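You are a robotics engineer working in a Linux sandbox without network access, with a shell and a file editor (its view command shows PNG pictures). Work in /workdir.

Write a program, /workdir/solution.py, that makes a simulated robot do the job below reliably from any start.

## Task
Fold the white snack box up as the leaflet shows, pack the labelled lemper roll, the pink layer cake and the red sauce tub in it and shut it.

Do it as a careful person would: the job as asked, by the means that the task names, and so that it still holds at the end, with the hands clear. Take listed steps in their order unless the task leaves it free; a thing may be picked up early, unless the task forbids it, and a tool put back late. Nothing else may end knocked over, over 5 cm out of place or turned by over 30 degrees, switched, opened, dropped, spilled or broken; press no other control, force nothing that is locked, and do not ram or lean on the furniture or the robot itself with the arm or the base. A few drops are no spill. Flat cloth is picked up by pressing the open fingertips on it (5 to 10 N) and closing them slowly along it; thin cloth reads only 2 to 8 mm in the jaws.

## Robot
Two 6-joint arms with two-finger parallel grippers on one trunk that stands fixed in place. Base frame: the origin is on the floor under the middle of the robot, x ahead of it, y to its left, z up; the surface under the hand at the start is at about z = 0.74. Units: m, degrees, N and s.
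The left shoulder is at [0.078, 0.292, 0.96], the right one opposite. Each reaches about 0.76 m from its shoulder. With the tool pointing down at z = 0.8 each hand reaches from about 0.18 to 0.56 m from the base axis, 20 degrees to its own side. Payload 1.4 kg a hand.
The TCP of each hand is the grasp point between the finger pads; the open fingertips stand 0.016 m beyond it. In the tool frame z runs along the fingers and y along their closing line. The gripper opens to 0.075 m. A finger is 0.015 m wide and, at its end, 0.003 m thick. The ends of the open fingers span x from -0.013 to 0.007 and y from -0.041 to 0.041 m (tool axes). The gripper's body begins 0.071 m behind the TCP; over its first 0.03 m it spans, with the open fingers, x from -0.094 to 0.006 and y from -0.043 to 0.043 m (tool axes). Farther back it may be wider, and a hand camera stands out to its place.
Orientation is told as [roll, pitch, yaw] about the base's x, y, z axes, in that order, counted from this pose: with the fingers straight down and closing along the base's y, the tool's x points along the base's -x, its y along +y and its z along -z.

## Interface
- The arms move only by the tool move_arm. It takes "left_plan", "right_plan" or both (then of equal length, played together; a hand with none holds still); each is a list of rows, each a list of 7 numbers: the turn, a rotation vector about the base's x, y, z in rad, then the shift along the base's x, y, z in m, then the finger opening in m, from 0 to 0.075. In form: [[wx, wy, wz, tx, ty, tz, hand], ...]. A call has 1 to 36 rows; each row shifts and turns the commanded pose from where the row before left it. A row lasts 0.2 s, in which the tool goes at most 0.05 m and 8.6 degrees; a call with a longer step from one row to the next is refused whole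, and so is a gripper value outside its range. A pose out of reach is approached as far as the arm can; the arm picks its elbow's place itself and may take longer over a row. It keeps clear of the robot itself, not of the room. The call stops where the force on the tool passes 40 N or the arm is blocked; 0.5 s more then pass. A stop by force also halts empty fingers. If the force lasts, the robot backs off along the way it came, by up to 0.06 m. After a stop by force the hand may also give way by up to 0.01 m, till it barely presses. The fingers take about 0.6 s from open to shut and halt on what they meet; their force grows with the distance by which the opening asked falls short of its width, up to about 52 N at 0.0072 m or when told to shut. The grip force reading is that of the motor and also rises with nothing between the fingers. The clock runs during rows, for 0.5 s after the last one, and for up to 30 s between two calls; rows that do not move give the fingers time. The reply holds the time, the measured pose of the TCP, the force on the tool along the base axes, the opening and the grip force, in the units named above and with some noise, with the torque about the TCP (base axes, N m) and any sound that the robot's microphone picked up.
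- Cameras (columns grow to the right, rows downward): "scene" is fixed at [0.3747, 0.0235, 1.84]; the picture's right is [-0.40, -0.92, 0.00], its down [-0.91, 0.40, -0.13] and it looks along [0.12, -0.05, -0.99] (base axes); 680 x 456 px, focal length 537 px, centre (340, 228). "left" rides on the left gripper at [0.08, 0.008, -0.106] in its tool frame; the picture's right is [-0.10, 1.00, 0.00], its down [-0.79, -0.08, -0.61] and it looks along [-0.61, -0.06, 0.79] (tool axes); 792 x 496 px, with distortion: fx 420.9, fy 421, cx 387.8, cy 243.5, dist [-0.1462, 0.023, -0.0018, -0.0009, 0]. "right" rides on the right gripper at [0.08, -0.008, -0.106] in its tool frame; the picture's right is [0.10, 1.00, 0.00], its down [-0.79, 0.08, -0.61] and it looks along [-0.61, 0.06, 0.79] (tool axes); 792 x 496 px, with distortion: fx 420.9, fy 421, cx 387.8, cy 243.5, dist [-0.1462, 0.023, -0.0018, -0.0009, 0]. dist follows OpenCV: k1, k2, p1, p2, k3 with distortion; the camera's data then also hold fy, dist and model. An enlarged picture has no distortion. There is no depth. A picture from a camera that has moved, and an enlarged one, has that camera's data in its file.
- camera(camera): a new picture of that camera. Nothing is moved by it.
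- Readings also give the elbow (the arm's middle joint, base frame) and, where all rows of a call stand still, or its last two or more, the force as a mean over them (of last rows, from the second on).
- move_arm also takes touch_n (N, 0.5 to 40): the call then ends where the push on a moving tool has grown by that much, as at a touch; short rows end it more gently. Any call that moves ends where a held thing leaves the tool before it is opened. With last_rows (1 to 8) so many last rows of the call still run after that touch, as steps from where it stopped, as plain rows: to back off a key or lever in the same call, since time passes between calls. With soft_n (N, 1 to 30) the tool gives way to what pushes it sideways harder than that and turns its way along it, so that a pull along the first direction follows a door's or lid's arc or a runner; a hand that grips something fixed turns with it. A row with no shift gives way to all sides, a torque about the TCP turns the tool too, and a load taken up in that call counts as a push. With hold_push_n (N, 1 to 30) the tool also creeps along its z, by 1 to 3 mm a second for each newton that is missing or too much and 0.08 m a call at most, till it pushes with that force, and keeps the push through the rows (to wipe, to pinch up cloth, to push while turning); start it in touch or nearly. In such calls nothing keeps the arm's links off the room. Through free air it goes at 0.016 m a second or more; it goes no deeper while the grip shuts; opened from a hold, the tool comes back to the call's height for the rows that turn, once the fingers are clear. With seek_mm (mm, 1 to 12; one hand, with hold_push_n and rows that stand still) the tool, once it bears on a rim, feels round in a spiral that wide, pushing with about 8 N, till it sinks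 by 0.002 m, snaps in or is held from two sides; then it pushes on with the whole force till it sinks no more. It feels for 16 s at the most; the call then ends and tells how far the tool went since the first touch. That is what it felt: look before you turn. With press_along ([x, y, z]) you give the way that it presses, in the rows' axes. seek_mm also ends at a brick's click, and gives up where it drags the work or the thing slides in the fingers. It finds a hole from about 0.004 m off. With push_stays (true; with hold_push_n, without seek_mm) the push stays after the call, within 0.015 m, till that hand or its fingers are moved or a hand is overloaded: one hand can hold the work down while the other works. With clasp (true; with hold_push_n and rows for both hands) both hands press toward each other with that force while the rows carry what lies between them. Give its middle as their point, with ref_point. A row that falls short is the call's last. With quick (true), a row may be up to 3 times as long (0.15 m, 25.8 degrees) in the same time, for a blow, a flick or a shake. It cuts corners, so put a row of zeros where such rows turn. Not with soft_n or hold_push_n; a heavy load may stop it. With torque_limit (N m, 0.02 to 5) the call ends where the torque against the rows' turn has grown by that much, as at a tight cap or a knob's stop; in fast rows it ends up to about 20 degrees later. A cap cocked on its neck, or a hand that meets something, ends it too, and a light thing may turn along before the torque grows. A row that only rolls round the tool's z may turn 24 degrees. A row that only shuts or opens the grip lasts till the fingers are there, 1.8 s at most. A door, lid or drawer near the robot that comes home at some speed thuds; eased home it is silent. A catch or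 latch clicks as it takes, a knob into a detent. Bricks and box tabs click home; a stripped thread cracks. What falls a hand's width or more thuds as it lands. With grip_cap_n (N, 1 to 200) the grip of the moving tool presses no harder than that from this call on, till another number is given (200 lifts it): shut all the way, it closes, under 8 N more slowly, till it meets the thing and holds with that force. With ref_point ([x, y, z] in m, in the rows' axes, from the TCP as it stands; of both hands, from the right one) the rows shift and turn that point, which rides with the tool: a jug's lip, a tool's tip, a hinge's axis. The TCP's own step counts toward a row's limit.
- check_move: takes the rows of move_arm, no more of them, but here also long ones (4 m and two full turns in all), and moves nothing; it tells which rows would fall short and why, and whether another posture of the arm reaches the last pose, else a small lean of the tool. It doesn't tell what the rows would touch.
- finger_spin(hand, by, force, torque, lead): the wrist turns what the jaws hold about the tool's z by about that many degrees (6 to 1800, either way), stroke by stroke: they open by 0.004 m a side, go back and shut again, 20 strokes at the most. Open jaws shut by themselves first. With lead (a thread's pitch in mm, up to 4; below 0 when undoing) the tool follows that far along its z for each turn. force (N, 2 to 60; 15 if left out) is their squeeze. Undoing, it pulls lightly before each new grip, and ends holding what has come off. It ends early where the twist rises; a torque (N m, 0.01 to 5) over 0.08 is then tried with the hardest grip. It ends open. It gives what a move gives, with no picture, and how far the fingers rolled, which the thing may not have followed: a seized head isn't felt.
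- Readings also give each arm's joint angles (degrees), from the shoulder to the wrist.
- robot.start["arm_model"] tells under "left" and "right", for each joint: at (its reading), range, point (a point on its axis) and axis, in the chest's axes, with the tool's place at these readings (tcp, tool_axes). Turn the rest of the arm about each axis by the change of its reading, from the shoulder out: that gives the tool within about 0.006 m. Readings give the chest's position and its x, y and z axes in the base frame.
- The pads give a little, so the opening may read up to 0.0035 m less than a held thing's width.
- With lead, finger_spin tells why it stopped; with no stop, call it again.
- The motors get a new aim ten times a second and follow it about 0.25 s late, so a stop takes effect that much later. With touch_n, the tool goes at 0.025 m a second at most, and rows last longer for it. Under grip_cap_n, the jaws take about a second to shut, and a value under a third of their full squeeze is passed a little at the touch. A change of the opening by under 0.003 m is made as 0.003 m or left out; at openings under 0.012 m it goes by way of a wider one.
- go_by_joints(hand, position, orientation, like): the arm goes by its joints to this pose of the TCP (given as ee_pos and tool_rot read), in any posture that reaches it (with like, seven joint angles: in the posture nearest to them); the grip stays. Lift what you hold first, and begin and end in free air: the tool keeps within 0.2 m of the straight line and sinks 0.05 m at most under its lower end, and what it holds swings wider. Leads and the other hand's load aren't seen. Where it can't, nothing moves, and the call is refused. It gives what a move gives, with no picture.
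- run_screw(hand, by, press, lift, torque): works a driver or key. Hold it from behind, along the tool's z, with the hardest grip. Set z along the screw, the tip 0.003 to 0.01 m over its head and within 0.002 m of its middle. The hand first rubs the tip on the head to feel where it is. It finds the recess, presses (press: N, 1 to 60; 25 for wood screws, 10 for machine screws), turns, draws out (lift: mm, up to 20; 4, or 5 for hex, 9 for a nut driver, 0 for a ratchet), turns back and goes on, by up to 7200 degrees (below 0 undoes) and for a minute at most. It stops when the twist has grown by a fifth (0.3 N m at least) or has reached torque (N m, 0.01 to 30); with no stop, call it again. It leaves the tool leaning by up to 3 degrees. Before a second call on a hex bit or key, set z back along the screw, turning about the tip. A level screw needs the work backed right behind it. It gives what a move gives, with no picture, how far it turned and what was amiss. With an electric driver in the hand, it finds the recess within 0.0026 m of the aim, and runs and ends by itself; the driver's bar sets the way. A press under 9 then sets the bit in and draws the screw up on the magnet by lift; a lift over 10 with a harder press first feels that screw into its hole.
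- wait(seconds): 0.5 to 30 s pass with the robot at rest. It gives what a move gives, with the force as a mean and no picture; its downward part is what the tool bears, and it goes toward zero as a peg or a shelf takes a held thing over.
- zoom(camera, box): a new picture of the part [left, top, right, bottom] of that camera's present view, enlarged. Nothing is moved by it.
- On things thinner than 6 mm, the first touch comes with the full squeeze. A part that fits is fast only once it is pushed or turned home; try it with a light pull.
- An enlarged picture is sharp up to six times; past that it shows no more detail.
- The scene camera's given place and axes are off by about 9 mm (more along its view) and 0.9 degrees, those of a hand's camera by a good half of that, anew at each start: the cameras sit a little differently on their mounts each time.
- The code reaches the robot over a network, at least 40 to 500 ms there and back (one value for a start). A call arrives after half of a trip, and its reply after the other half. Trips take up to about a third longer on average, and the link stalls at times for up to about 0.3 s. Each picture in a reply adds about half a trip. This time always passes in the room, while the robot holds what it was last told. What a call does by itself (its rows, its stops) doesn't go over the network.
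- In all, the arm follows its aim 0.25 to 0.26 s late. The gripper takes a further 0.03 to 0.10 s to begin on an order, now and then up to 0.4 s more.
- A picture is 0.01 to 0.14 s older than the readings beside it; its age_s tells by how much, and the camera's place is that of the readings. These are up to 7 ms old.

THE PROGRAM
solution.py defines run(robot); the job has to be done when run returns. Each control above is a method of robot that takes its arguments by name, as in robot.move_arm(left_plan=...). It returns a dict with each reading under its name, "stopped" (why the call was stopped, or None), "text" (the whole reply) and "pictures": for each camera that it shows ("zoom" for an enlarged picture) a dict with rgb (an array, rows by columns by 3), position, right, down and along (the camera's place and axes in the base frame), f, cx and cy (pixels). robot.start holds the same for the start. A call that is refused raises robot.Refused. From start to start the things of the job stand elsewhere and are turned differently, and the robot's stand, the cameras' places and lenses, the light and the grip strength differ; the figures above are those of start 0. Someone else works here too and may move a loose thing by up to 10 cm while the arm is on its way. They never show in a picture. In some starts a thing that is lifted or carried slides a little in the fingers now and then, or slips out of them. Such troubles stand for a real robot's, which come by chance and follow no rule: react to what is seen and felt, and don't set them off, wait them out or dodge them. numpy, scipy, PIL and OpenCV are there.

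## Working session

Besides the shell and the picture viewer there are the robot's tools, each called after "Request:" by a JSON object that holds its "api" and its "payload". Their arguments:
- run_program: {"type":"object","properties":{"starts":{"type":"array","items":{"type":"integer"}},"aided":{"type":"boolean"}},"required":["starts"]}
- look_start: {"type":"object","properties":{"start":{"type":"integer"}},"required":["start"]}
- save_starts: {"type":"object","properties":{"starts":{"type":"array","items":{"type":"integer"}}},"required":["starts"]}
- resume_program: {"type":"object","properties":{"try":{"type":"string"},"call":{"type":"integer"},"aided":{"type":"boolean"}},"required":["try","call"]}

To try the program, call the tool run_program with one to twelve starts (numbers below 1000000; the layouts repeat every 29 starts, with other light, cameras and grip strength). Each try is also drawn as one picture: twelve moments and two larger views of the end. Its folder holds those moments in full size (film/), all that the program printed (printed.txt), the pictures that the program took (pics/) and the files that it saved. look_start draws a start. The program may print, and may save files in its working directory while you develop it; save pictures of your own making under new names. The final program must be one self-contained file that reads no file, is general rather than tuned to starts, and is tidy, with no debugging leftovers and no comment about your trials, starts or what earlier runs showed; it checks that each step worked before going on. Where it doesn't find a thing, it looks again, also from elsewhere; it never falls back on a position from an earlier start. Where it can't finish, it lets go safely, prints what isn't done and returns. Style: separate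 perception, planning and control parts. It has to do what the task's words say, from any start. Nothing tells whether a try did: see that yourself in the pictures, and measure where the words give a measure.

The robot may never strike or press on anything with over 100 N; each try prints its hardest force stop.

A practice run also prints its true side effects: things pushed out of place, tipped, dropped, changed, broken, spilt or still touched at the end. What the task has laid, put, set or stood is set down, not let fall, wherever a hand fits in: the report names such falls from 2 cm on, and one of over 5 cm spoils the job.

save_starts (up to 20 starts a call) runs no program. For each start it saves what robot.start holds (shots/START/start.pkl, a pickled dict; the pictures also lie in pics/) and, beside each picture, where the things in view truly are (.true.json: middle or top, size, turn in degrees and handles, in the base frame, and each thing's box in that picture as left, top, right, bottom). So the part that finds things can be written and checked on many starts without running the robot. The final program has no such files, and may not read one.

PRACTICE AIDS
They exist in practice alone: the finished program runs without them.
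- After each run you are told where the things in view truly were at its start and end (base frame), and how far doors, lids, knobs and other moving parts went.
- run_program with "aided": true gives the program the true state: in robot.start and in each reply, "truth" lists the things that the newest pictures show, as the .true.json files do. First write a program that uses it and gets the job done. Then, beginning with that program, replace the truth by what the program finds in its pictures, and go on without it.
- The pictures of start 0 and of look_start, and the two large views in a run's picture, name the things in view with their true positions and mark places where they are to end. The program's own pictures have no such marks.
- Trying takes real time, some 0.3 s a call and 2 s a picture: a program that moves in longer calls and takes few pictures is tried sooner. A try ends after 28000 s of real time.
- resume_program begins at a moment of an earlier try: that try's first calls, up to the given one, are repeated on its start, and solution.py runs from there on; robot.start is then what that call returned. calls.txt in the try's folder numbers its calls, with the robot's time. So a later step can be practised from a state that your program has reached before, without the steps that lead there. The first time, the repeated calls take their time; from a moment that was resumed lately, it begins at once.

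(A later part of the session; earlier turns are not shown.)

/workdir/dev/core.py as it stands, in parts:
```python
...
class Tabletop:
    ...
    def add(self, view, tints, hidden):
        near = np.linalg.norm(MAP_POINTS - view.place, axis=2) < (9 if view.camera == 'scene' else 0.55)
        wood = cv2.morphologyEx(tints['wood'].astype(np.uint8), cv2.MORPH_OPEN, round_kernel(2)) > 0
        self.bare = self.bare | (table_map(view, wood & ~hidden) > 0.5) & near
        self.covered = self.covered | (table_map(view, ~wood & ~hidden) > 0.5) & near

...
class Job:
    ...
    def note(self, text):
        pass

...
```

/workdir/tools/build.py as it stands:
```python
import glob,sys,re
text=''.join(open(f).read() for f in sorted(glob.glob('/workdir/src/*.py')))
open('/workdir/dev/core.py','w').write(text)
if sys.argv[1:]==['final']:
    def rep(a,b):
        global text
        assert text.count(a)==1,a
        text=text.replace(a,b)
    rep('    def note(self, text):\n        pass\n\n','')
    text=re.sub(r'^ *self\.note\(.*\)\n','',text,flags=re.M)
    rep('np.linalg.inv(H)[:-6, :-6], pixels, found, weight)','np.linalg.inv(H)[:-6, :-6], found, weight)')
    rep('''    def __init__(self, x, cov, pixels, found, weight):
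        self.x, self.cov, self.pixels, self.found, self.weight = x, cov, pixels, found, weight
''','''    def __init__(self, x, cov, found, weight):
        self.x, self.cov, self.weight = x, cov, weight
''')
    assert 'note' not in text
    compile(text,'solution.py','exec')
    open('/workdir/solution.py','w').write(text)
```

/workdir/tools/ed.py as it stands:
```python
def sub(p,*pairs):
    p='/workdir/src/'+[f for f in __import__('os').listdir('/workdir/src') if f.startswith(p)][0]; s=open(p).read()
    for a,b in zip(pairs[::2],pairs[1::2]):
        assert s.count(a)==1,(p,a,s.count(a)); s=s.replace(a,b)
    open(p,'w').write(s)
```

Request:
{"api": "run_program", "payload": {"starts": [97,20,37,42], "aided": true}}

```text
start 97: the program ran to its end; ended at 431 s after 270 calls; force stops 0; side effects: sb box front is still touched; picture: runs/108_start97/film.png
truly, at the start (base frame, m): white snack box middle [0.456, 0.023, 0.741], turned 123.0 degrees; labelled lemper roll middle [0.246, 0.284, 0.757], turned 25.0 degrees; white snack box inside top [0.453, 0.021, 0.743], turned 123.0 degrees; pink layer cake middle [0.537, 0.332, 0.751], turned 115.0 degrees; red sauce tub middle [0.28, -0.288, 0.753], turned 53.0 degrees; white snack box lid middle [0.299, -0.077, 0.741], turned to -0.0 degrees (shut 90.0, open 0.0); white snack box right inner wall middle [0.347, 0.194, 0.741], turned to 0.0 degrees (shut 90.0, open 0.0); white snack box right wall top middle [0.366, 0.164, 0.741], turned to 0.0 degrees (shut 90.0, open 0.0); white snack box right lid wing middle [0.239, 0.016, 0.741], turned to 0.0 degrees (shut 90.0, open 0.0); white snack box tuck flap middle [0.225, -0.125, 0.741], turned to -0.0 degrees (shut 90.0, open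 0.0); white snack box right outer wall middle [0.386, 0.134, 0.741], turned to 0.0 degrees (shut 90.0, open 0.0); white snack box back wall middle [0.377, -0.027, 0.741], turned to -0.0 degrees (shut 90.0, open 0.0); white snack box right back ear middle [0.312, 0.077, 0.741], turned to 0.0 degrees (shut 90.0, open 0.0); white snack box right front ear middle [0.468, 0.176, 0.741], turned to -0.0 degrees (shut 90.0, open 0.0); white snack box left lid wing middle [0.359, -0.171, 0.741], turned to 0.0 degrees (shut 90.0, open 0.0); white snack box left back ear middle [0.444, -0.13, 0.741], turned to 0.0 degrees (shut 90.0, open 0.0)
truly, at the end (base frame, m): white snack box middle [0.422, 0.014, 0.741], turned -87.0 degrees; labelled lemper roll middle [0.346, 0.29, 0.757], turned -122.0 degrees; white snack box inside top [0.426, 0.014, 0.743], turned -87.0 degrees; pink layer cake middle [0.549, 0.353, 0.751], turned -176.0 degrees; red sauce tub middle [0.366, -0.341, 0.753], turned -47.0 degrees; white snack box left front ear middle [0.383, 0.106, 0.773], turned to 91.4 degrees (shut 90.0, open 0.0); white snack box front wall middle [0.36, 0.011, 0.774], turned to 89.2 degrees (shut 90.0, open 0.0); white snack box right front ear middle [0.392, -0.082, 0.773], turned to 91.0 degrees (shut 90.0, open 0.0); white snack box left outer wall middle [0.416, 0.145, 0.742], turned to 0.2 degrees (shut 90.0, open 0.0); white snack box left back ear middle [0.471, 0.113, 0.782], turned to 87.5 degrees (shut 90.0, open 0.0); white snack box right outer wall middle [0.428, -0.117, 0.742], turned to 0.4 degrees (shut 90.0, open 0.0); white snack box right back ear middle [0.481, -0.081, 0.782], turned to 84.3 degrees (shut 90.0, open 0.0); white snack box left wall top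 middle [0.414, 0.181, 0.742], turned to -0.0 degrees (shut 90.0, open 0.0); white snack box right wall top middle [0.43, -0.153, 0.742], turned to -0.1 degrees (shut 90.0, open 0.0); white snack box right inner wall middle [0.432, -0.188, 0.742], turned to -0.1 degrees (shut 90.0, open 0.0); white snack box back wall middle [0.5, 0.018, 0.77], turned to 59.3 degrees (shut 90.0, open 0.0)
truly, parts that move: white snack box lid turns from 90 (shut) to 0 (open) degrees: -0 at the start, -0 to 11.8 on the way, 0 at the end; white snack box right inner wall turns from 90 (shut) to 0 (open) degrees: 0 at the start, -0.1 to 0 on the way, -0.1 at the end; white snack box right wall top turns from 90 (shut) to 0 (open) degrees: 0 at the start, -0.1 to 0 on the way, -0.1 at the end; white snack box right lid wing turns from 90 (shut) to 0 (open) degrees: 0 at the start, 0 to 0.1 on the way, 0.1 at the end; white snack box tuck flap turns from 90 (shut) to 0 (open) degrees: -0 at the start, -0 to 0.6 on the way, 0.6 at the end; white snack box right outer wall turns from 90 (shut) to 0 (open) degrees: 0 at the start, 0 to 2.1 on the way, 0.4 at the end; white snack box back wall turns from 90 (shut) to 0 (open) degrees: -0 at the start, -0 to 138.9 on the way, 59.3 at the end; white snack box right back ear turns from 90 (shut) to 0 (open) degrees: 0 at the start, 0 to 114.2 on the way, 84.3 at the end
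ok | setbacks 0 | lid=0.0? flap=0.6?

start 20: the program ran to its end; ended at 386 s after 239 calls; force stops 0; side effects: sb box front is still touched; picture: runs/108_start20/film.png
truly, at the start (base frame, m): white snack box middle [0.429, -0.056, 0.741], turned -113.0 degrees; labelled lemper roll middle [0.552, 0.339, 0.757], turned 153.0 degrees; white snack box inside top [0.433, -0.057, 0.743], turned -113.0 degrees; pink layer cake middle [0.463, 0.274, 0.751], turned 41.0 degrees; red sauce tub middle [0.489, -0.52, 0.753], turned -9.0 degrees; white snack box left front ear middle [0.392, 0.093, 0.741], turned to -0.0 degrees (shut 90.0, open 0.0); white snack box right front ear middle [0.296, -0.132, 0.741], turned to -0.0 degrees (shut 90.0, open 0.0); white snack box left wall top middle [0.494, 0.098, 0.741], turned to 0.0 degrees (shut 90.0, open 0.0); white snack box left inner wall middle [0.508, 0.13, 0.741], turned to 0.0 degrees (shut 90.0, open 0.0); white snack box left outer wall middle [0.48, 0.065, 0.741], turned to 0.0 degrees (shut 90.0, open 0.0); white snack box right outer wall middle [0.378, -0.176, 0.741], turned to 0.0 degrees (shut 90.0, open 0.0); white snack box right wall top middle [0.363, -0.209, 0.741], turned to 0.0 degrees (shut 90.0, open 0.0); white snack box front wall middle [0.343, -0.019, 0.741], turned to 0.0 degrees (shut 90.0, open 0.0); white snack box right inner wall middle [0.35, -0.242, 0.741], turned to 0.0 degrees (shut 90.0, open 0.0); white snack box right back ear middle [0.466, -0.205, 0.741], turned to 0.0 degrees (shut 90.0, open 0.0); white snack box left back ear middle [0.562, 0.021, 0.741], turned to 0.0 degrees (shut 90.0, open 0.0)
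truly, at the end (base frame, m): white snack box middle [0.436, 0.001, 0.741], turned -89.0 degrees; labelled lemper roll middle [0.573, 0.333, 0.757], turned -176.0 degrees; white snack box inside top [0.44, 0.001, 0.743], turned -89.0 degrees; pink layer cake middle [0.364, 0.283, 0.751], turned 57.0 degrees; red sauce tub middle [0.489, -0.52, 0.753], turned -9.0 degrees; white snack box left front ear middle [0.4, 0.095, 0.773], turned to 92.0 degrees (shut 90.0, open 0.0); white snack box front wall middle [0.374, 0.0, 0.774], turned to 88.8 degrees (shut 90.0, open 0.0); white snack box right front ear middle [0.403, -0.094, 0.773], turned to 91.3 degrees (shut 90.0, open 0.0); white snack box left outer wall middle [0.434, 0.132, 0.742], turned to 0.2 degrees (shut 90.0, open 0.0); white snack box right outer wall middle [0.439, -0.13, 0.742], turned to 0.3 degrees (shut 90.0, open 0.0); white snack box left back ear middle [0.488, 0.098, 0.782], turned to 88.3 degrees (shut 90.0, open 0.0); white snack box right back ear middle [0.492, -0.095, 0.782], turned to 85.9 degrees (shut 90.0, open 0.0); white snack box left wall top middle [0.434, 0.168, 0.742], turned to 0.1 degrees (shut 90.0, open 0.0); white snack box right wall top middle [0.439, -0.166, 0.742], turned to -0.0 degrees (shut 90.0, open 0.0); white snack box right inner wall middle [0.44, -0.201, 0.742], turned to 0.0 degrees (shut 90.0, open 0.0); white snack box back wall middle [0.514, 0.002, 0.77], turned to 59.4 degrees (shut 90.0, open 0.0)
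truly, parts that move: white snack box left front ear turns from 90 (shut) to 0 (open) degrees: -0 at the start, -0.1 to 93.5 on the way, 92 at the end; white snack box right front ear turns from 90 (shut) to 0 (open) degrees: -0 at the start, -0 to 91.5 on the way, 91.3 at the end; white snack box left wall top turns from 90 (shut) to 0 (open) degrees: 0 at the start, 0 to 0.1 on the way, 0.1 at the end; white snack box left inner wall turns from 90 (shut) to 0 (open) degrees: 0 at the start, 0 to 0 on the way, -0 at the end; white snack box left outer wall turns from 90 (shut) to 0 (open) degrees: 0 at the start, -1.7 to 2 on the way, 0.2 at the end; white snack box right outer wall turns from 90 (shut) to 0 (open) degrees: 0 at the start, 0 to 2.2 on the way, 0.3 at the end; white snack box right wall top turns from 90 (shut) to 0 (open) degrees: 0 at the start, 0 to 0 on the way, -0 at the end; white snack box front wall turns from 90 (shut) to 0 (open) degrees: 0 at the start, -4.9 to 117.1 on the way, 88.8 at the end
ok | setbacks 0 | lid=0.1? flap=0.5?

start 37: the program ran to its end; ended at 427 s after 212 calls; force stops 0; side effects: sb box front is still touched; picture: runs/108_start37/film.png
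truly, at the start (base frame, m): white snack box middle [0.346, -0.155, 0.741], turned -89.0 degrees; labelled lemper roll middle [0.389, 0.161, 0.757], turned 149.0 degrees; white snack box inside top [0.35, -0.155, 0.743], turned -89.0 degrees; pink layer cake middle [0.448, 0.078, 0.751], turned -124.0 degrees; red sauce tub middle [0.282, -0.449, 0.753], turned -166.0 degrees; white snack box left front ear middle [0.251, -0.035, 0.741], turned to -0.0 degrees (shut 90.0, open 0.0); white snack box left wall top middle [0.343, 0.012, 0.741], turned to 0.0 degrees (shut 90.0, open 0.0); white snack box left inner wall middle [0.342, 0.047, 0.741], turned to 0.0 degrees (shut 90.0, open 0.0); white snack box left outer wall middle [0.344, -0.024, 0.741], turned to 0.0 degrees (shut 90.0, open 0.0); white snack box right outer wall middle [0.349, -0.286, 0.741], turned to 0.0 degrees (shut 90.0, open 0.0); white snack box right front ear middle [0.256, -0.279, 0.741], turned to -0.0 degrees (shut 90.0, open 0.0); white snack box right wall top middle [0.35, -0.322, 0.741], turned to 0.0 degrees (shut 90.0, open 0.0); white snack box front wall middle [0.253, -0.157, 0.741], turned to 0.0 degrees (shut 90.0, open 0.0); white snack box left back ear middle [0.437, -0.031, 0.741], turned to 0.0 degrees (shut 90.0, open 0.0); white snack box right inner wall middle [0.35, -0.357, 0.741], turned to 0.0 degrees (shut 90.0, open 0.0); white snack box right back ear middle [0.441, -0.276, 0.741], turned to 0.0 degrees (shut 90.0, open 0.0)
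truly, at the end (base frame, m): white snack box middle [0.437, 0.005, 0.741], turned -90.0 degrees; white snack box inside top [0.441, 0.005, 0.743], turned -90.0 degrees; pink layer cake middle [0.574, 0.332, 0.751], turned 3.0 degrees; red sauce tub middle [0.282, -0.449, 0.753], turned -166.0 degrees; white snack box right front ear middle [0.403, -0.09, 0.773], turned to 91.2 degrees (shut 90.0, open 0.0); white snack box front wall middle [0.375, 0.005, 0.774], turned to 89.2 degrees (shut 90.0, open 0.0); white snack box left front ear middle [0.403, 0.099, 0.773], turned to 90.8 degrees (shut 90.0, open 0.0); white snack box right outer wall middle [0.438, -0.126, 0.742], turned to 0.3 degrees (shut 90.0, open 0.0); white snack box left outer wall middle [0.437, 0.136, 0.742], turned to 0.1 degrees (shut 90.0, open 0.0); white snack box right back ear middle [0.492, -0.091, 0.782], turned to 87.7 degrees (shut 90.0, open 0.0); white snack box left back ear middle [0.491, 0.103, 0.782], turned to 84.2 degrees (shut 90.0, open 0.0); white snack box right wall top middle [0.438, -0.162, 0.742], turned to 0.0 degrees (shut 90.0, open 0.0); white snack box left wall top middle [0.437, 0.172, 0.742], turned to -0.0 degrees (shut 90.0, open 0.0); white snack box left inner wall middle [0.437, 0.207, 0.742], turned to -0.1 degrees (shut 90.0, open 0.0); white snack box back wall middle [0.516, 0.005, 0.77], turned to 59.1 degrees (shut 90.0, open 0.0); white snack box right inner wall middle [0.438, -0.197, 0.742], turned to -0.0 degrees (shut 90.0, open 0.0)
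truly, parts that move: white snack box left front ear turns from 90 (shut) to 0 (open) degrees: -0 at the start, -0 to 91.1 on the way, 90.8 at the end; white snack box left wall top turns from 90 (shut) to 0 (open) degrees: 0 at the start, 0 to 0.1 on the way, -0 at the end; white snack box left inner wall turns from 90 (shut) to 0 (open) degrees: 0 at the start, -0.1 to 0 on the way, -0.1 at the end; white snack box left outer wall turns from 90 (shut) to 0 (open) degrees: 0 at the start, 0 to 2.2 on the way, 0.1 at the end; white snack box right outer wall turns from 90 (shut) to 0 (open) degrees: 0 at the start, -1.9 to 2 on the way, 0.3 at the end; white snack box right front ear turns from 90 (shut) to 0 (open) degrees: -0 at the start, -0.4 to 91.5 on the way, 91.2 at the end; white snack box right wall top turns from 90 (shut) to 0 (open) degrees: 0 at the start, 0 to 0.1 on the way, 0 at the end; white snack box front wall turns from 90 (shut) to 0 (open) degrees: 0 at the start, -2.8 to 117.1 on the way, 89.2 at the end
ok | setbacks 0 | lid=-0.1? flap=1.2?

start 42: the program ran to its end; ended at 366 s after 224 calls; force stops 0; side effects: sb box front is still touched; picture: runs/108_start42/film.png
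truly, at the start (base frame, m): white snack box middle [0.355, -0.19, 0.741], turned -180.0 degrees; labelled lemper roll middle [0.569, 0.079, 0.757], turned -8.0 degrees; white snack box inside top [0.355, -0.194, 0.743], turned -180.0 degrees; pink layer cake middle [0.422, 0.215, 0.751], turned -25.0 degrees; red sauce tub middle [0.399, -0.62, 0.753], turned -3.0 degrees; white snack box back wall middle [0.355, -0.284, 0.741], turned to -0.0 degrees (shut 90.0, open 0.0); white snack box right back ear middle [0.232, -0.283, 0.741], turned to 0.0 degrees (shut 90.0, open 0.0); white snack box right outer wall middle [0.224, -0.19, 0.741], turned to -0.0 degrees (shut 90.0, open 0.0); white snack box lid middle [0.355, -0.376, 0.741], turned to -0.0 degrees (shut 90.0, open 0.0); white snack box right wall top middle [0.188, -0.19, 0.741], turned to -0.0 degrees (shut 90.0, open 0.0); white snack box right lid wing middle [0.244, -0.377, 0.741], turned to 0.0 degrees (shut 90.0, open 0.0); white snack box front wall middle [0.355, -0.096, 0.741], turned to 0.0 degrees (shut 90.0, open 0.0); white snack box left back ear middle [0.477, -0.283, 0.741], turned to 0.0 degrees (shut 90.0, open 0.0); white snack box right front ear middle [0.232, -0.097, 0.741], turned to -0.0 degrees (shut 90.0, open 0.0); white snack box left outer wall middle [0.486, -0.19, 0.741], turned to 0.0 degrees (shut 90.0, open 0.0); white snack box left lid wing middle [0.466, -0.377, 0.741], turned to 0.0 degrees (shut 90.0, open 0.0)
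truly, at the end (base frame, m): white snack box middle [0.438, 0.016, 0.741], turned -88.0 degrees; labelled lemper roll middle [0.566, 0.344, 0.757], turned 4.0 degrees; white snack box inside top [0.442, 0.016, 0.743], turned -88.0 degrees; pink layer cake middle [0.357, 0.306, 0.751], turned 61.0 degrees; red sauce tub middle [0.399, -0.62, 0.753], turned -3.0 degrees; white snack box left front ear middle [0.4, 0.109, 0.773], turned to 91.1 degrees (shut 90.0, open 0.0); white snack box front wall middle [0.376, 0.014, 0.774], turned to 88.8 degrees (shut 90.0, open 0.0); white snack box right front ear middle [0.407, -0.079, 0.773], turned to 91.4 degrees (shut 90.0, open 0.0); white snack box left outer wall middle [0.433, 0.147, 0.742], turned to 0.2 degrees (shut 90.0, open 0.0); white snack box left back ear middle [0.488, 0.115, 0.782], turned to 86.2 degrees (shut 90.0, open 0.0); white snack box right outer wall middle [0.443, -0.115, 0.742], turned to 0.4 degrees (shut 90.0, open 0.0); white snack box right back ear middle [0.495, -0.08, 0.782], turned to 83.4 degrees (shut 90.0, open 0.0); white snack box left wall top middle [0.432, 0.183, 0.742], turned to 0.0 degrees (shut 90.0, open 0.0); white snack box right wall top middle [0.444, -0.151, 0.742], turned to -0.0 degrees (shut 90.0, open 0.0); white snack box right inner wall middle [0.445, -0.186, 0.742], turned to -0.0 degrees (shut 90.0, open 0.0); white snack box back wall middle [0.516, 0.019, 0.77], turned to 59.3 degrees (shut 90.0, open 0.0)
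truly, parts that move: white snack box back wall turns from 90 (shut) to 0 (open) degrees: -0 at the start, -0 to 138.9 on the way, 59.3 at the end; white snack box right back ear turns from 90 (shut) to 0 (open) degrees: 0 at the start, -1.2 to 116.2 on the way, 83.4 at the end; white snack box right outer wall turns from 90 (shut) to 0 (open) degrees: -0 at the start, -0 to 2.1 on the way, 0.4 at the end; white snack box lid turns from 90 (shut) to 0 (open) degrees: -0 at the start, -0 to 12.4 on the way, -0 at the end; white snack box right wall top turns from 90 (shut) to 0 (open) degrees: -0 at the start, -0 to -0 on the way, -0 at the end; white snack box right lid wing turns from 90 (shut) to 0 (open) degrees: 0 at the start, 0 to 0.1 on the way, 0.1 at the end; white snack box front wall turns from 90 (shut) to 0 (open) degrees: 0 at the start, -5 to 117 on the way, 88.8 at the end; white snack box left back ear turns from 90 (shut) to 0 (open) degrees: 0 at the start, -3.2 to 104.8 on the way, 86.2 at the end
ok | setbacks 0 | lid=-0.0? flap=0.9?
```

```bash
cd /workdir && cp /tmp/solution106.py solution.py; for s in 97 20 37 42; do echo == $s; grep -o "EV.*\|setback.\{50\}" runs/108_start$s/log.txt | sed "s/[(',)]//g" | awk '{printf "%s%s", $0, (NR%3?" | ":"\n")}' | sed 's/EV //g'; done
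```

```text
== 97
back scene low -32.0@24 high 58.0@68 back=67.3? | back left low -1.9@39 high 0.0@59 back=67.3? | back right low 0.0@0 high 4.7@64 back=67.3?
back ear -1 scene low 0.0@0 high 0.0@60 be-=87.6 | back ear -1 left low -2.3@52 high 3.7@93 be-=87.6 | back ear -1 right low -3.0@57 high -2.8@88 be-=87.6
front ear -1 scene low 0.0@0 high 0.0@60 fe-=91.5 | front ear -1 left low -3.6@59 high 16.8@90 fe-=91.5 | front ear -1 right low 0.0@0 high 4.6@109 fe-=91.5
back ear 1 scene low 2.9@43 high 2.3@86 be+=84.3 | back ear 1 left low -6.4@0 high -5.6@88 be+=84.3 | back ear 1 right low -5.7@59 high 5.6@84 be+=84.3
front ear 1 scene low 4.1@0 high 5.9@80 fe+=91.0 | front ear 1 left low 0.0@0 high 0.6@99 fe+=91.0 | front ear 1 right low 1.8@0 high 19.6@90 fe+=91.0
== 20
back scene low -31.8@24 high 63.0@67 back=67.1? | back left low 0.0@39 high 0.0@40 back=67.1? | back right low 0.0@0 high 16.8@67 back=67.1?
back ear -1 scene low 0.0@0 high 0.0@60 be-=88.4 | back ear -1 left low -3.8@59 high 4.5@85 be-=88.4 | back ear -1 right low -4.6@59 high -3.1@84 be-=88.4
front ear -1 scene low 0.0@0 high 0.0@60 fe-=92.0 | front ear -1 left low -2.3@0 high 14.4@91 fe-=92.0 | front ear -1 right low 0.0@0 high 6.3@103 fe-=92.0
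back ear 1 scene low 2.4@38 high 3.4@100 be+=85.9 | back ear 1 left low -4.8@56 high -3.4@89 be+=85.9 | back ear 1 right low -5.6@59 high 5.8@94 be+=85.9
front ear 1 scene low 3.0@0 high 6.2@94 fe+=91.3 | front ear 1 left low 0.0@0 high 1.7@104 fe+=91.3 | front ear 1 right low -5.6@58 high 14.5@92 fe+=91.3
== 37
back scene low -23.2@32 high 101.5@68 back=67.1? | back left low -12.9@18 high 5.8@67 back=67.1? | back right low 0.0@0 high 20.5@65 back=67.1?
back ear 1 scene low 1.5@55 high 2.3@79 be+=87.8 | back ear 1 left low -6.3@0 high -5.7@83 be+=87.8 | back ear 1 right low 4.4@47 high 4.5@86 be+=87.8
front ear 1 scene low -1.3@59 high 11.1@91 fe+=91.2 | front ear 1 left low 0.0@0 high 2.4@96 fe+=91.2 | front ear 1 right low -3.4@0 high 14.8@91 fe+=91.2
back ear -1 scene low 0.0@0 high 0.0@60 be-=84.2 | back ear -1 left low 4.3@49 high 6.0@85 be-=84.2 | back ear -1 right low -1.3@53 high -0.4@90 be-=84.2
front ear -1 scene low 0.4@0 high 0.0@60 fe-=90.8 | front ear -1 left low -4.4@0 high 21.3@90 fe-=90.8 | front ear -1 right low 0.0@0 high 1.5@112 fe-=90.8
== 42
back scene low -28.0@21 high 61.7@67 back=67.4? | back left low -1.8@39 high -0.6@52 back=67.4? | back right low 0.0@0 high 22.8@67 back=67.4?
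back ear -1 scene low 0.0@0 high 0.0@60 be-=86.2 | back ear -1 left low -5.1@59 high 5.5@85 be-=86.2 | back ear -1 right low -3.4@59 high -2.3@64 be-=86.2
front ear -1 scene low 1.3@0 high 0.0@60 fe-=91.1 | front ear -1 left low -3.2@58 high 18.6@90 fe-=91.1 | front ear -1 right low 0.0@0 high 3.4@110 fe-=91.1
back ear 1 scene low 2.3@59 high 2.6@61 be+=83.4 | back ear 1 left low -4.4@54 high -3.1@89 be+=83.4 | back ear 1 right low 3.6@46 high 6.1@83 be+=83.4
front ear 1 scene low 1.7@0 high 10.1@92 fe+=91.4 | front ear 1 left low 0.0@0 high 0.2@81 fe+=91.4 | front ear 1 right low 1.1@0 high 21.3@91 fe+=91.4
```

```bash
cd /workdir; ls view/ | head -30; python3 - <<'E'
import sys; sys.path.insert(0,'/workdir/tools')
from ed import sub
sub('f','if evidence.max() < 4.5:','if evidence.max() < 5.5:')
sub('g',"print('Trying again, for %s.' % setback)","print('Trying again: %s.' % setback)")
sub('g',"print('Stopped, for %s. Not done: %s.'","print('Gave up: %s. Not done: %s.'")
E
python3 tools/build.py final; awk 'length>125 {print FILENAME": "FNR": "$0}' solution.py | cut -c1-175; cp /tmp/solution106.py solution.py
```

```text
a.png
b.png
calib.pkl
rect.png
solution.py: 355:           Snack('sauce tub', np.vstack([prism(disc(47), 22, 26), prism(disc(40), 0)]), prism(disc(36), 26), 'red', 'pale', 4.5)]
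solution.py: 377: FINGER = [np.array([(5, 0, 16), (-8, 0, 15), (6, 3, 15), (-8, 3, 15), (11, 0, -58), (11, 22, -58), (-59, 0, -58), (-59, 16, -58)], float),
solution.py: 378:           np.array([(11, 0, -58), (11, 22, -58), (-59, 0, -58), (-59, 16, -58), (12, 0, -72), (12, 23, -72), (-90, 0, -72), (-90, 16, -72)], float)]
solution.py: 477:         rows += [(NAMES.index(name), NAMES.index(beyond), *(a + (b - a) * (k + 0.5) / n), HALF_CARD, *unit(b - a), 0) for k in range(n)]
solution.py: 603:         self.cov = np.diag(np.square(2 * hand + [0.007, 0.007, 0.012] + [0.012] * 3 + 2 * offsets + [1e-4] * (self.SIZE - 30)))
solution.py: 832:         large = cv2.morphologyEx((self.covered & ~self.bare & (blank == 0)).astype(np.uint8), cv2.MORPH_OPEN, round_kernel(9))
solution.py: 867:         window = np.s_[corner[1]:max(int(outlines[0][:, 1].max()) + 2, 0), corner[0]:max(int(outlines[0][:, 0].max()) + 2, 0)]
solution.py: 875:     steps = [vec(1, 0, 0, 0), vec(0, 1, 0, 0), vec(*unit(snack.foot - view.place), 0)] + [vec(0, 0, 0, 1500)] * (not snack.round)
solution.py: 884:                 score, trial = max(((gain(pose + move * step), pose + move * step) for move in moves), key=lambda pair: pair[0])
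solution.py: 1075:     start, goal = (next((a for a in drawn_in(hand, aim.relaxed()) if reach_margin(hand, [a]) > 0), None) for aim in (start, goal))
solution.py: 1222:     return [aims[0].relaxed().shifted(before)] + aims + aims[-1:] * 5 + [end, end.shifted(after), end.shifted(after).withdrawn(back)]
solution.py: 1238:     aims = [touch(carton.bent({ear: t, 'back': wall}), ear, side * 133, 83.5, leaning(carton, side, inward, forward, -21), 2.8)
solution.py: 1248:     return [aims[0].shifted(0.05 * out)] + aims + [aims[3].relaxed()] + [aims[2].relaxed().shifted(d * out) for d in (0.02, 0.05)]
solution.py: 1258:         bent, axes = carton.bent({('outer', side): outer, ('rim', side): rim, inner: 0}), leaning(carton, side, inward, forward)
solution.py: 1390: SLIDE_SPOTS = [(sx * x, y) for sx in (1, -1) for x, y in ((20, -95), (60, -102), (60, -35), (60, 35), (60, 95), (62, 152), (62, 218), (10, 230),
solution.py: 1391:                                                           (45, 275), (130, -35), (130, 35), (205, -30), (205, 30), (114, 195))]
solution.py: 1432:     good = [tabletop.inset(a.point) > 0.02 and stays_on_blank(a.point, way[0], led) and feasible(hand, [a, a.withdrawn(0.03)])
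solution.py: 1448:         if all(gap(robot_pieces('left', a.joints('left'), 0), piece_points(robot_pieces('right', b.joints('right'), 0))) > 0.04
solution.py: 1508:         return Aim(snack.foot + height * Z - self.short * ahead, axes, float(np.clip(self.width(snack) + spare, 0, OPEN)), GRASP)
solution.py: 1630:         cost = (20 * crowding(feet, swept, others) + 0.3 * np.linalg.norm(feet - snack.foot, axis=1) + 2 * np.maximum(abs(out - 0.42) - 0.12, 0)
solution.py: 1769:         """Makes a call and tells why it was stopped, if it was. A stop makes the measured poses the commands of both hands."""
solution.py: 1887:         return angles[self.estimate.scan_outline(view, self.tints(view), self.estimate.robot_cover(view), crease, angles).argmax()]
solution.py: 1926:         self.homes = {hand: raised_aim(hand) if self.eyes.shadow(hand, rest_aim(hand)) > 0.3 else rest_aim(hand) for hand in HANDS}
solution.py: 2010:                 way = [now] * 4 + [aim for aim in (now.withdrawn(0.04), now.withdrawn(0.09)) if reach_margin(hand, [aim]) > 2]
solution.py: 2054:             angle = self.eyes.measure_bend(self.eyes.box_view() if camera == 'scene' else self.eyes.view(camera), crease, 0, most)
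solution.py: 2069:                 best[snack.name] = max(best[snack.name], self.eyes.spot(view, snack.at(TABLE * Z, 0)), key=lambda pair: pair[1])
solution.py: 2124:             arms.grip_force(hand) > 0.8 or self.eyes.colour_share(self.eyes.view(hand), grip.held(snack, arms.actual(hand))) > 0.15)
solution.py: 2133:         self.arms.follow({grip.hand: [aim for _, aim in grip.carry(stations)]}, pace=0.015, in_order=lambda: self.has(snack, grip),
solution.py: 2266:             arms.follow({hand: [aims[0].shifted(-0.006 * push).but(force=down), aims[0].but(force=5 * push + down)]}, pace=0.007)
solution.py: 2388:         arms.follow({holder: [hold.relaxed(), hold.relaxed().turned(carton.at(-pivot * side, 0), carton.axes[:, 1], -8 * side)]})
```

```bash
cd /workdir && cat > tools/wrap.py <<'E'
"""wraps code lines over 120 columns inside brackets; prints what it can't"""
import tokenize,io,ast,glob
W=120
def once(text,skip):
    lines=text.split('\n'); toks=list(tokenize.generate_tokens(io.StringIO(text).readline))
    for n,l in enumerate(lines,1):
        if len(l)<=W or l in skip or 'self.note(' in l: continue
        stack=[]; c=[]; prev=None
        for t in toks:
            if t.start[0]>n: break
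            if t.start[0]==n and stack and prev and prev.end[0]==n and t.type!=tokenize.NL:
                kind={'for':0,'if':0.5,'or':0.7,'and':0.8,'+':1.5,'-':1.8,'&':1.5}.get(t.string) if l[t.start[1]-1]==' ' else None
                if prev.string==',': kind=1
                if kind is not None and prev.end[1]<=W and stack[-1]+len(l)-t.start[1]<=W and t.start[1]>stack[-1]:
                    c.append((len(stack)*3+kind-prev.end[1]/200,prev.end[1],t.start[1],stack[-1],prev.string,l[:prev.end[1]]))
            if t.type==tokenize.OP and t.string in '([{': stack.append(t.end[1])
            if t.type==tokenize.OP and t.string in ')]}': stack.pop()
            prev=t
        c=[x for x in c if not (x[4]==',' and x[5].rsplit(' for ',1)[-1].count(' in ')==0 and ' for ' in x[5])]
        if not c or min(c)[3]>78: skip.add(l); continue
        _,a,b,ind,_,_=min(c); lines[n-1:n]=[l[:a],' '*ind+l[b:]]
        print(lines[n-1].strip()[-50:],'|',lines[n].strip()[:50])
        return '\n'.join(lines)
for f in sorted(glob.glob('/workdir/src/*.py')):
    text=old=open(f).read(); skip=set()
    while (new:=once(text,skip)): text=new
    assert ast.dump(ast.parse(text))==ast.dump(ast.parse(old))
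    open(f,'w').write(text)
    for l in skip: print('MANUAL',f[13],l)
E
python3 tools/wrap.py > /tmp/w.txt; grep -vc MANUAL /tmp/w.txt; grep -v MANUAL /tmp/w.txt | cut -c 20-85 | paste - - | cut -c1-140; grep MANUAL /tmp/w.txt
```

```text
48
95, 0), (1, 0), | [(95, 64.8), (147.8, 64.8), (151.7, 68.8), (151.	]), prism(disc(36), 26), 'red', | 'pale', 4.5)]
ieces for t in (0.2, 0.5, 0.8)] | + pieces)	, (11, 22, -58), (-59, 0, -58), | (-59, 16, -58)], float),
), (12, 0, -72), (12, 23, -72), | (-90, 0, -72), (-90, 16, -72)], 	n), HALF_CARD, *unit(b - a), 0) | for k in range(n)]
12] + [0.012] * 3 + 2 * offsets | + [1e-4] * (self.SIZE - 30)))	), weight, sigmas, information, | x - mean)
carton().bent({crease: angle}), | hidden)	type(np.uint8), cv2.MORPH_OPEN, | round_kernel(9))
tlines[0][:, 1].max()) + 2, 0), | corner[0]:max(int(outlines[0][:,	und().astype(np.int32)), i + 1, | shift=4)
][parts == i + 1].sum() | for i, g in enumerate(gains)) / area - (	0, 0), vec(0, 1, 0, 0), | vec(*unit(snack.foot - view.place), 0)] 
ove * step) for move in moves), | key=lambda pair: pair[0])	| or all(room(hand, q, aim.opening, obstacles, clear
h_margin(hand, [a]) > 0), None) | for aim in (start, goal))	 X, 25, 20), | (-0.04, -0.02, 0.08, -s * Y, 15, -10),
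126, 0), axes, opening, offset, | tipped.frames()['base'][0] @ for	'back': 148}), halfway, 3, 0.5) | + plan_leading(side, halfway, le
* 5 + [end, end.shifted(after), | end.shifted(after).withdrawn(bac	 wall}), ear, side * 133, 83.5, | leaning(carton, side, inward, fo
s[2].relaxed().shifted(d * out) | for d in (0.02, 0.05)]	{'flap': angle, | 'lid': carton.bends['lid'] + push * (46 + 119.5 
start + 6, 82), 2, 0.064, 3.5), | (91, 2, 0.064, 8)):	* x, y) for sx in (1, -1) | for x, y in ((20, -95), (60, -102), (6
30, 35), (205, -30), (205, 30), | (114, 195))]	_on_blank(a.point, way[0], led) | and feasible(hand, [a, a.withdra
s('left', a.joints('left'), 0), | piece_points(robot_pieces('right	 tabletop)) for hand in HANDS), | key=lambda pair: len(pair[1]))
.towards(b, t) for a, b in legs | for t in np.linspace(0, 1, 7)]	* Z - self.short * ahead, axes, | float(np.clip(self.width(snack) 
h), lifted(over, high), within, | slot]	) for heading, cost in headings | for lean, tilt, share in posture
norm(feet - snack.foot, axis=1) | + 2 * np.maximum(abs(out - 0.42)	nd, position=position.tolist(), | orientation=to_rpy(axes).tolist(
mate.robot_cover(view), crease, | angles).argmax()]	and)) > 0.3 else rest_aim(hand) | for hand in HANDS}
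ck([self.obstacles(), | piece_points(robot_pieces(other, arms.join	awn(0.04), now.withdrawn(0.09)) | if reach_margin(hand, [aim]) > 2
asure_bend(self.eyes.box_view() | if camera == 'scene' else self.e	(view, snack.at(TABLE * Z, 0)), | key=lambda pair: pair[1])
our_share(self.eyes.view(hand), | grip.held(snack, arms.actual(han	.carry(stations)]}, pace=0.015, | in_order=lambda: self.has(snack,
].but(force=5 * push + down)]}, | pace=0.007)	2, 0.05, 23).withdrawn(0.06)]}, | pace=0.03)
: [hold.relaxed(), | hold.relaxed().turned(carton.at(-pivot * side	: job.roll_side_wall(first())), | ('let the box go', job.release_b
MANUAL d     """How the hand of one side keeps the box down: by the front wall, clear of the ear, or by the finished side wall."""
MANUAL d     """The finger that `offset` is on, or both, lie against a panel's outer face, the tip over its point (x, y), and push."""
MANUAL d     """The hand on the front wall leads the box from one state to another and presses its line y = pivot on the table."""
MANUAL d         bent, axes = carton.bent({('outer', side): outer, ('rim', side): rim, inner: 0}), leaning(carton, side, inward, forward)
MANUAL d     """The pinched flap is turned by a couple that leaves the lid's own crease unloaded; then the upper finger goes on."""
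MANUAL e         """Makes a call and tells why it was stopped, if it was. A stop makes the measured poses the commands of both hands."""
MANUAL g         """Fingers that are told to shut keep their grip under a lower cap, but don't squeeze anew as soft food gives."""
MANUAL g         """Picks a snack and takes it through its stations; at those numbered in `halts` the grip and more are checked."""
```

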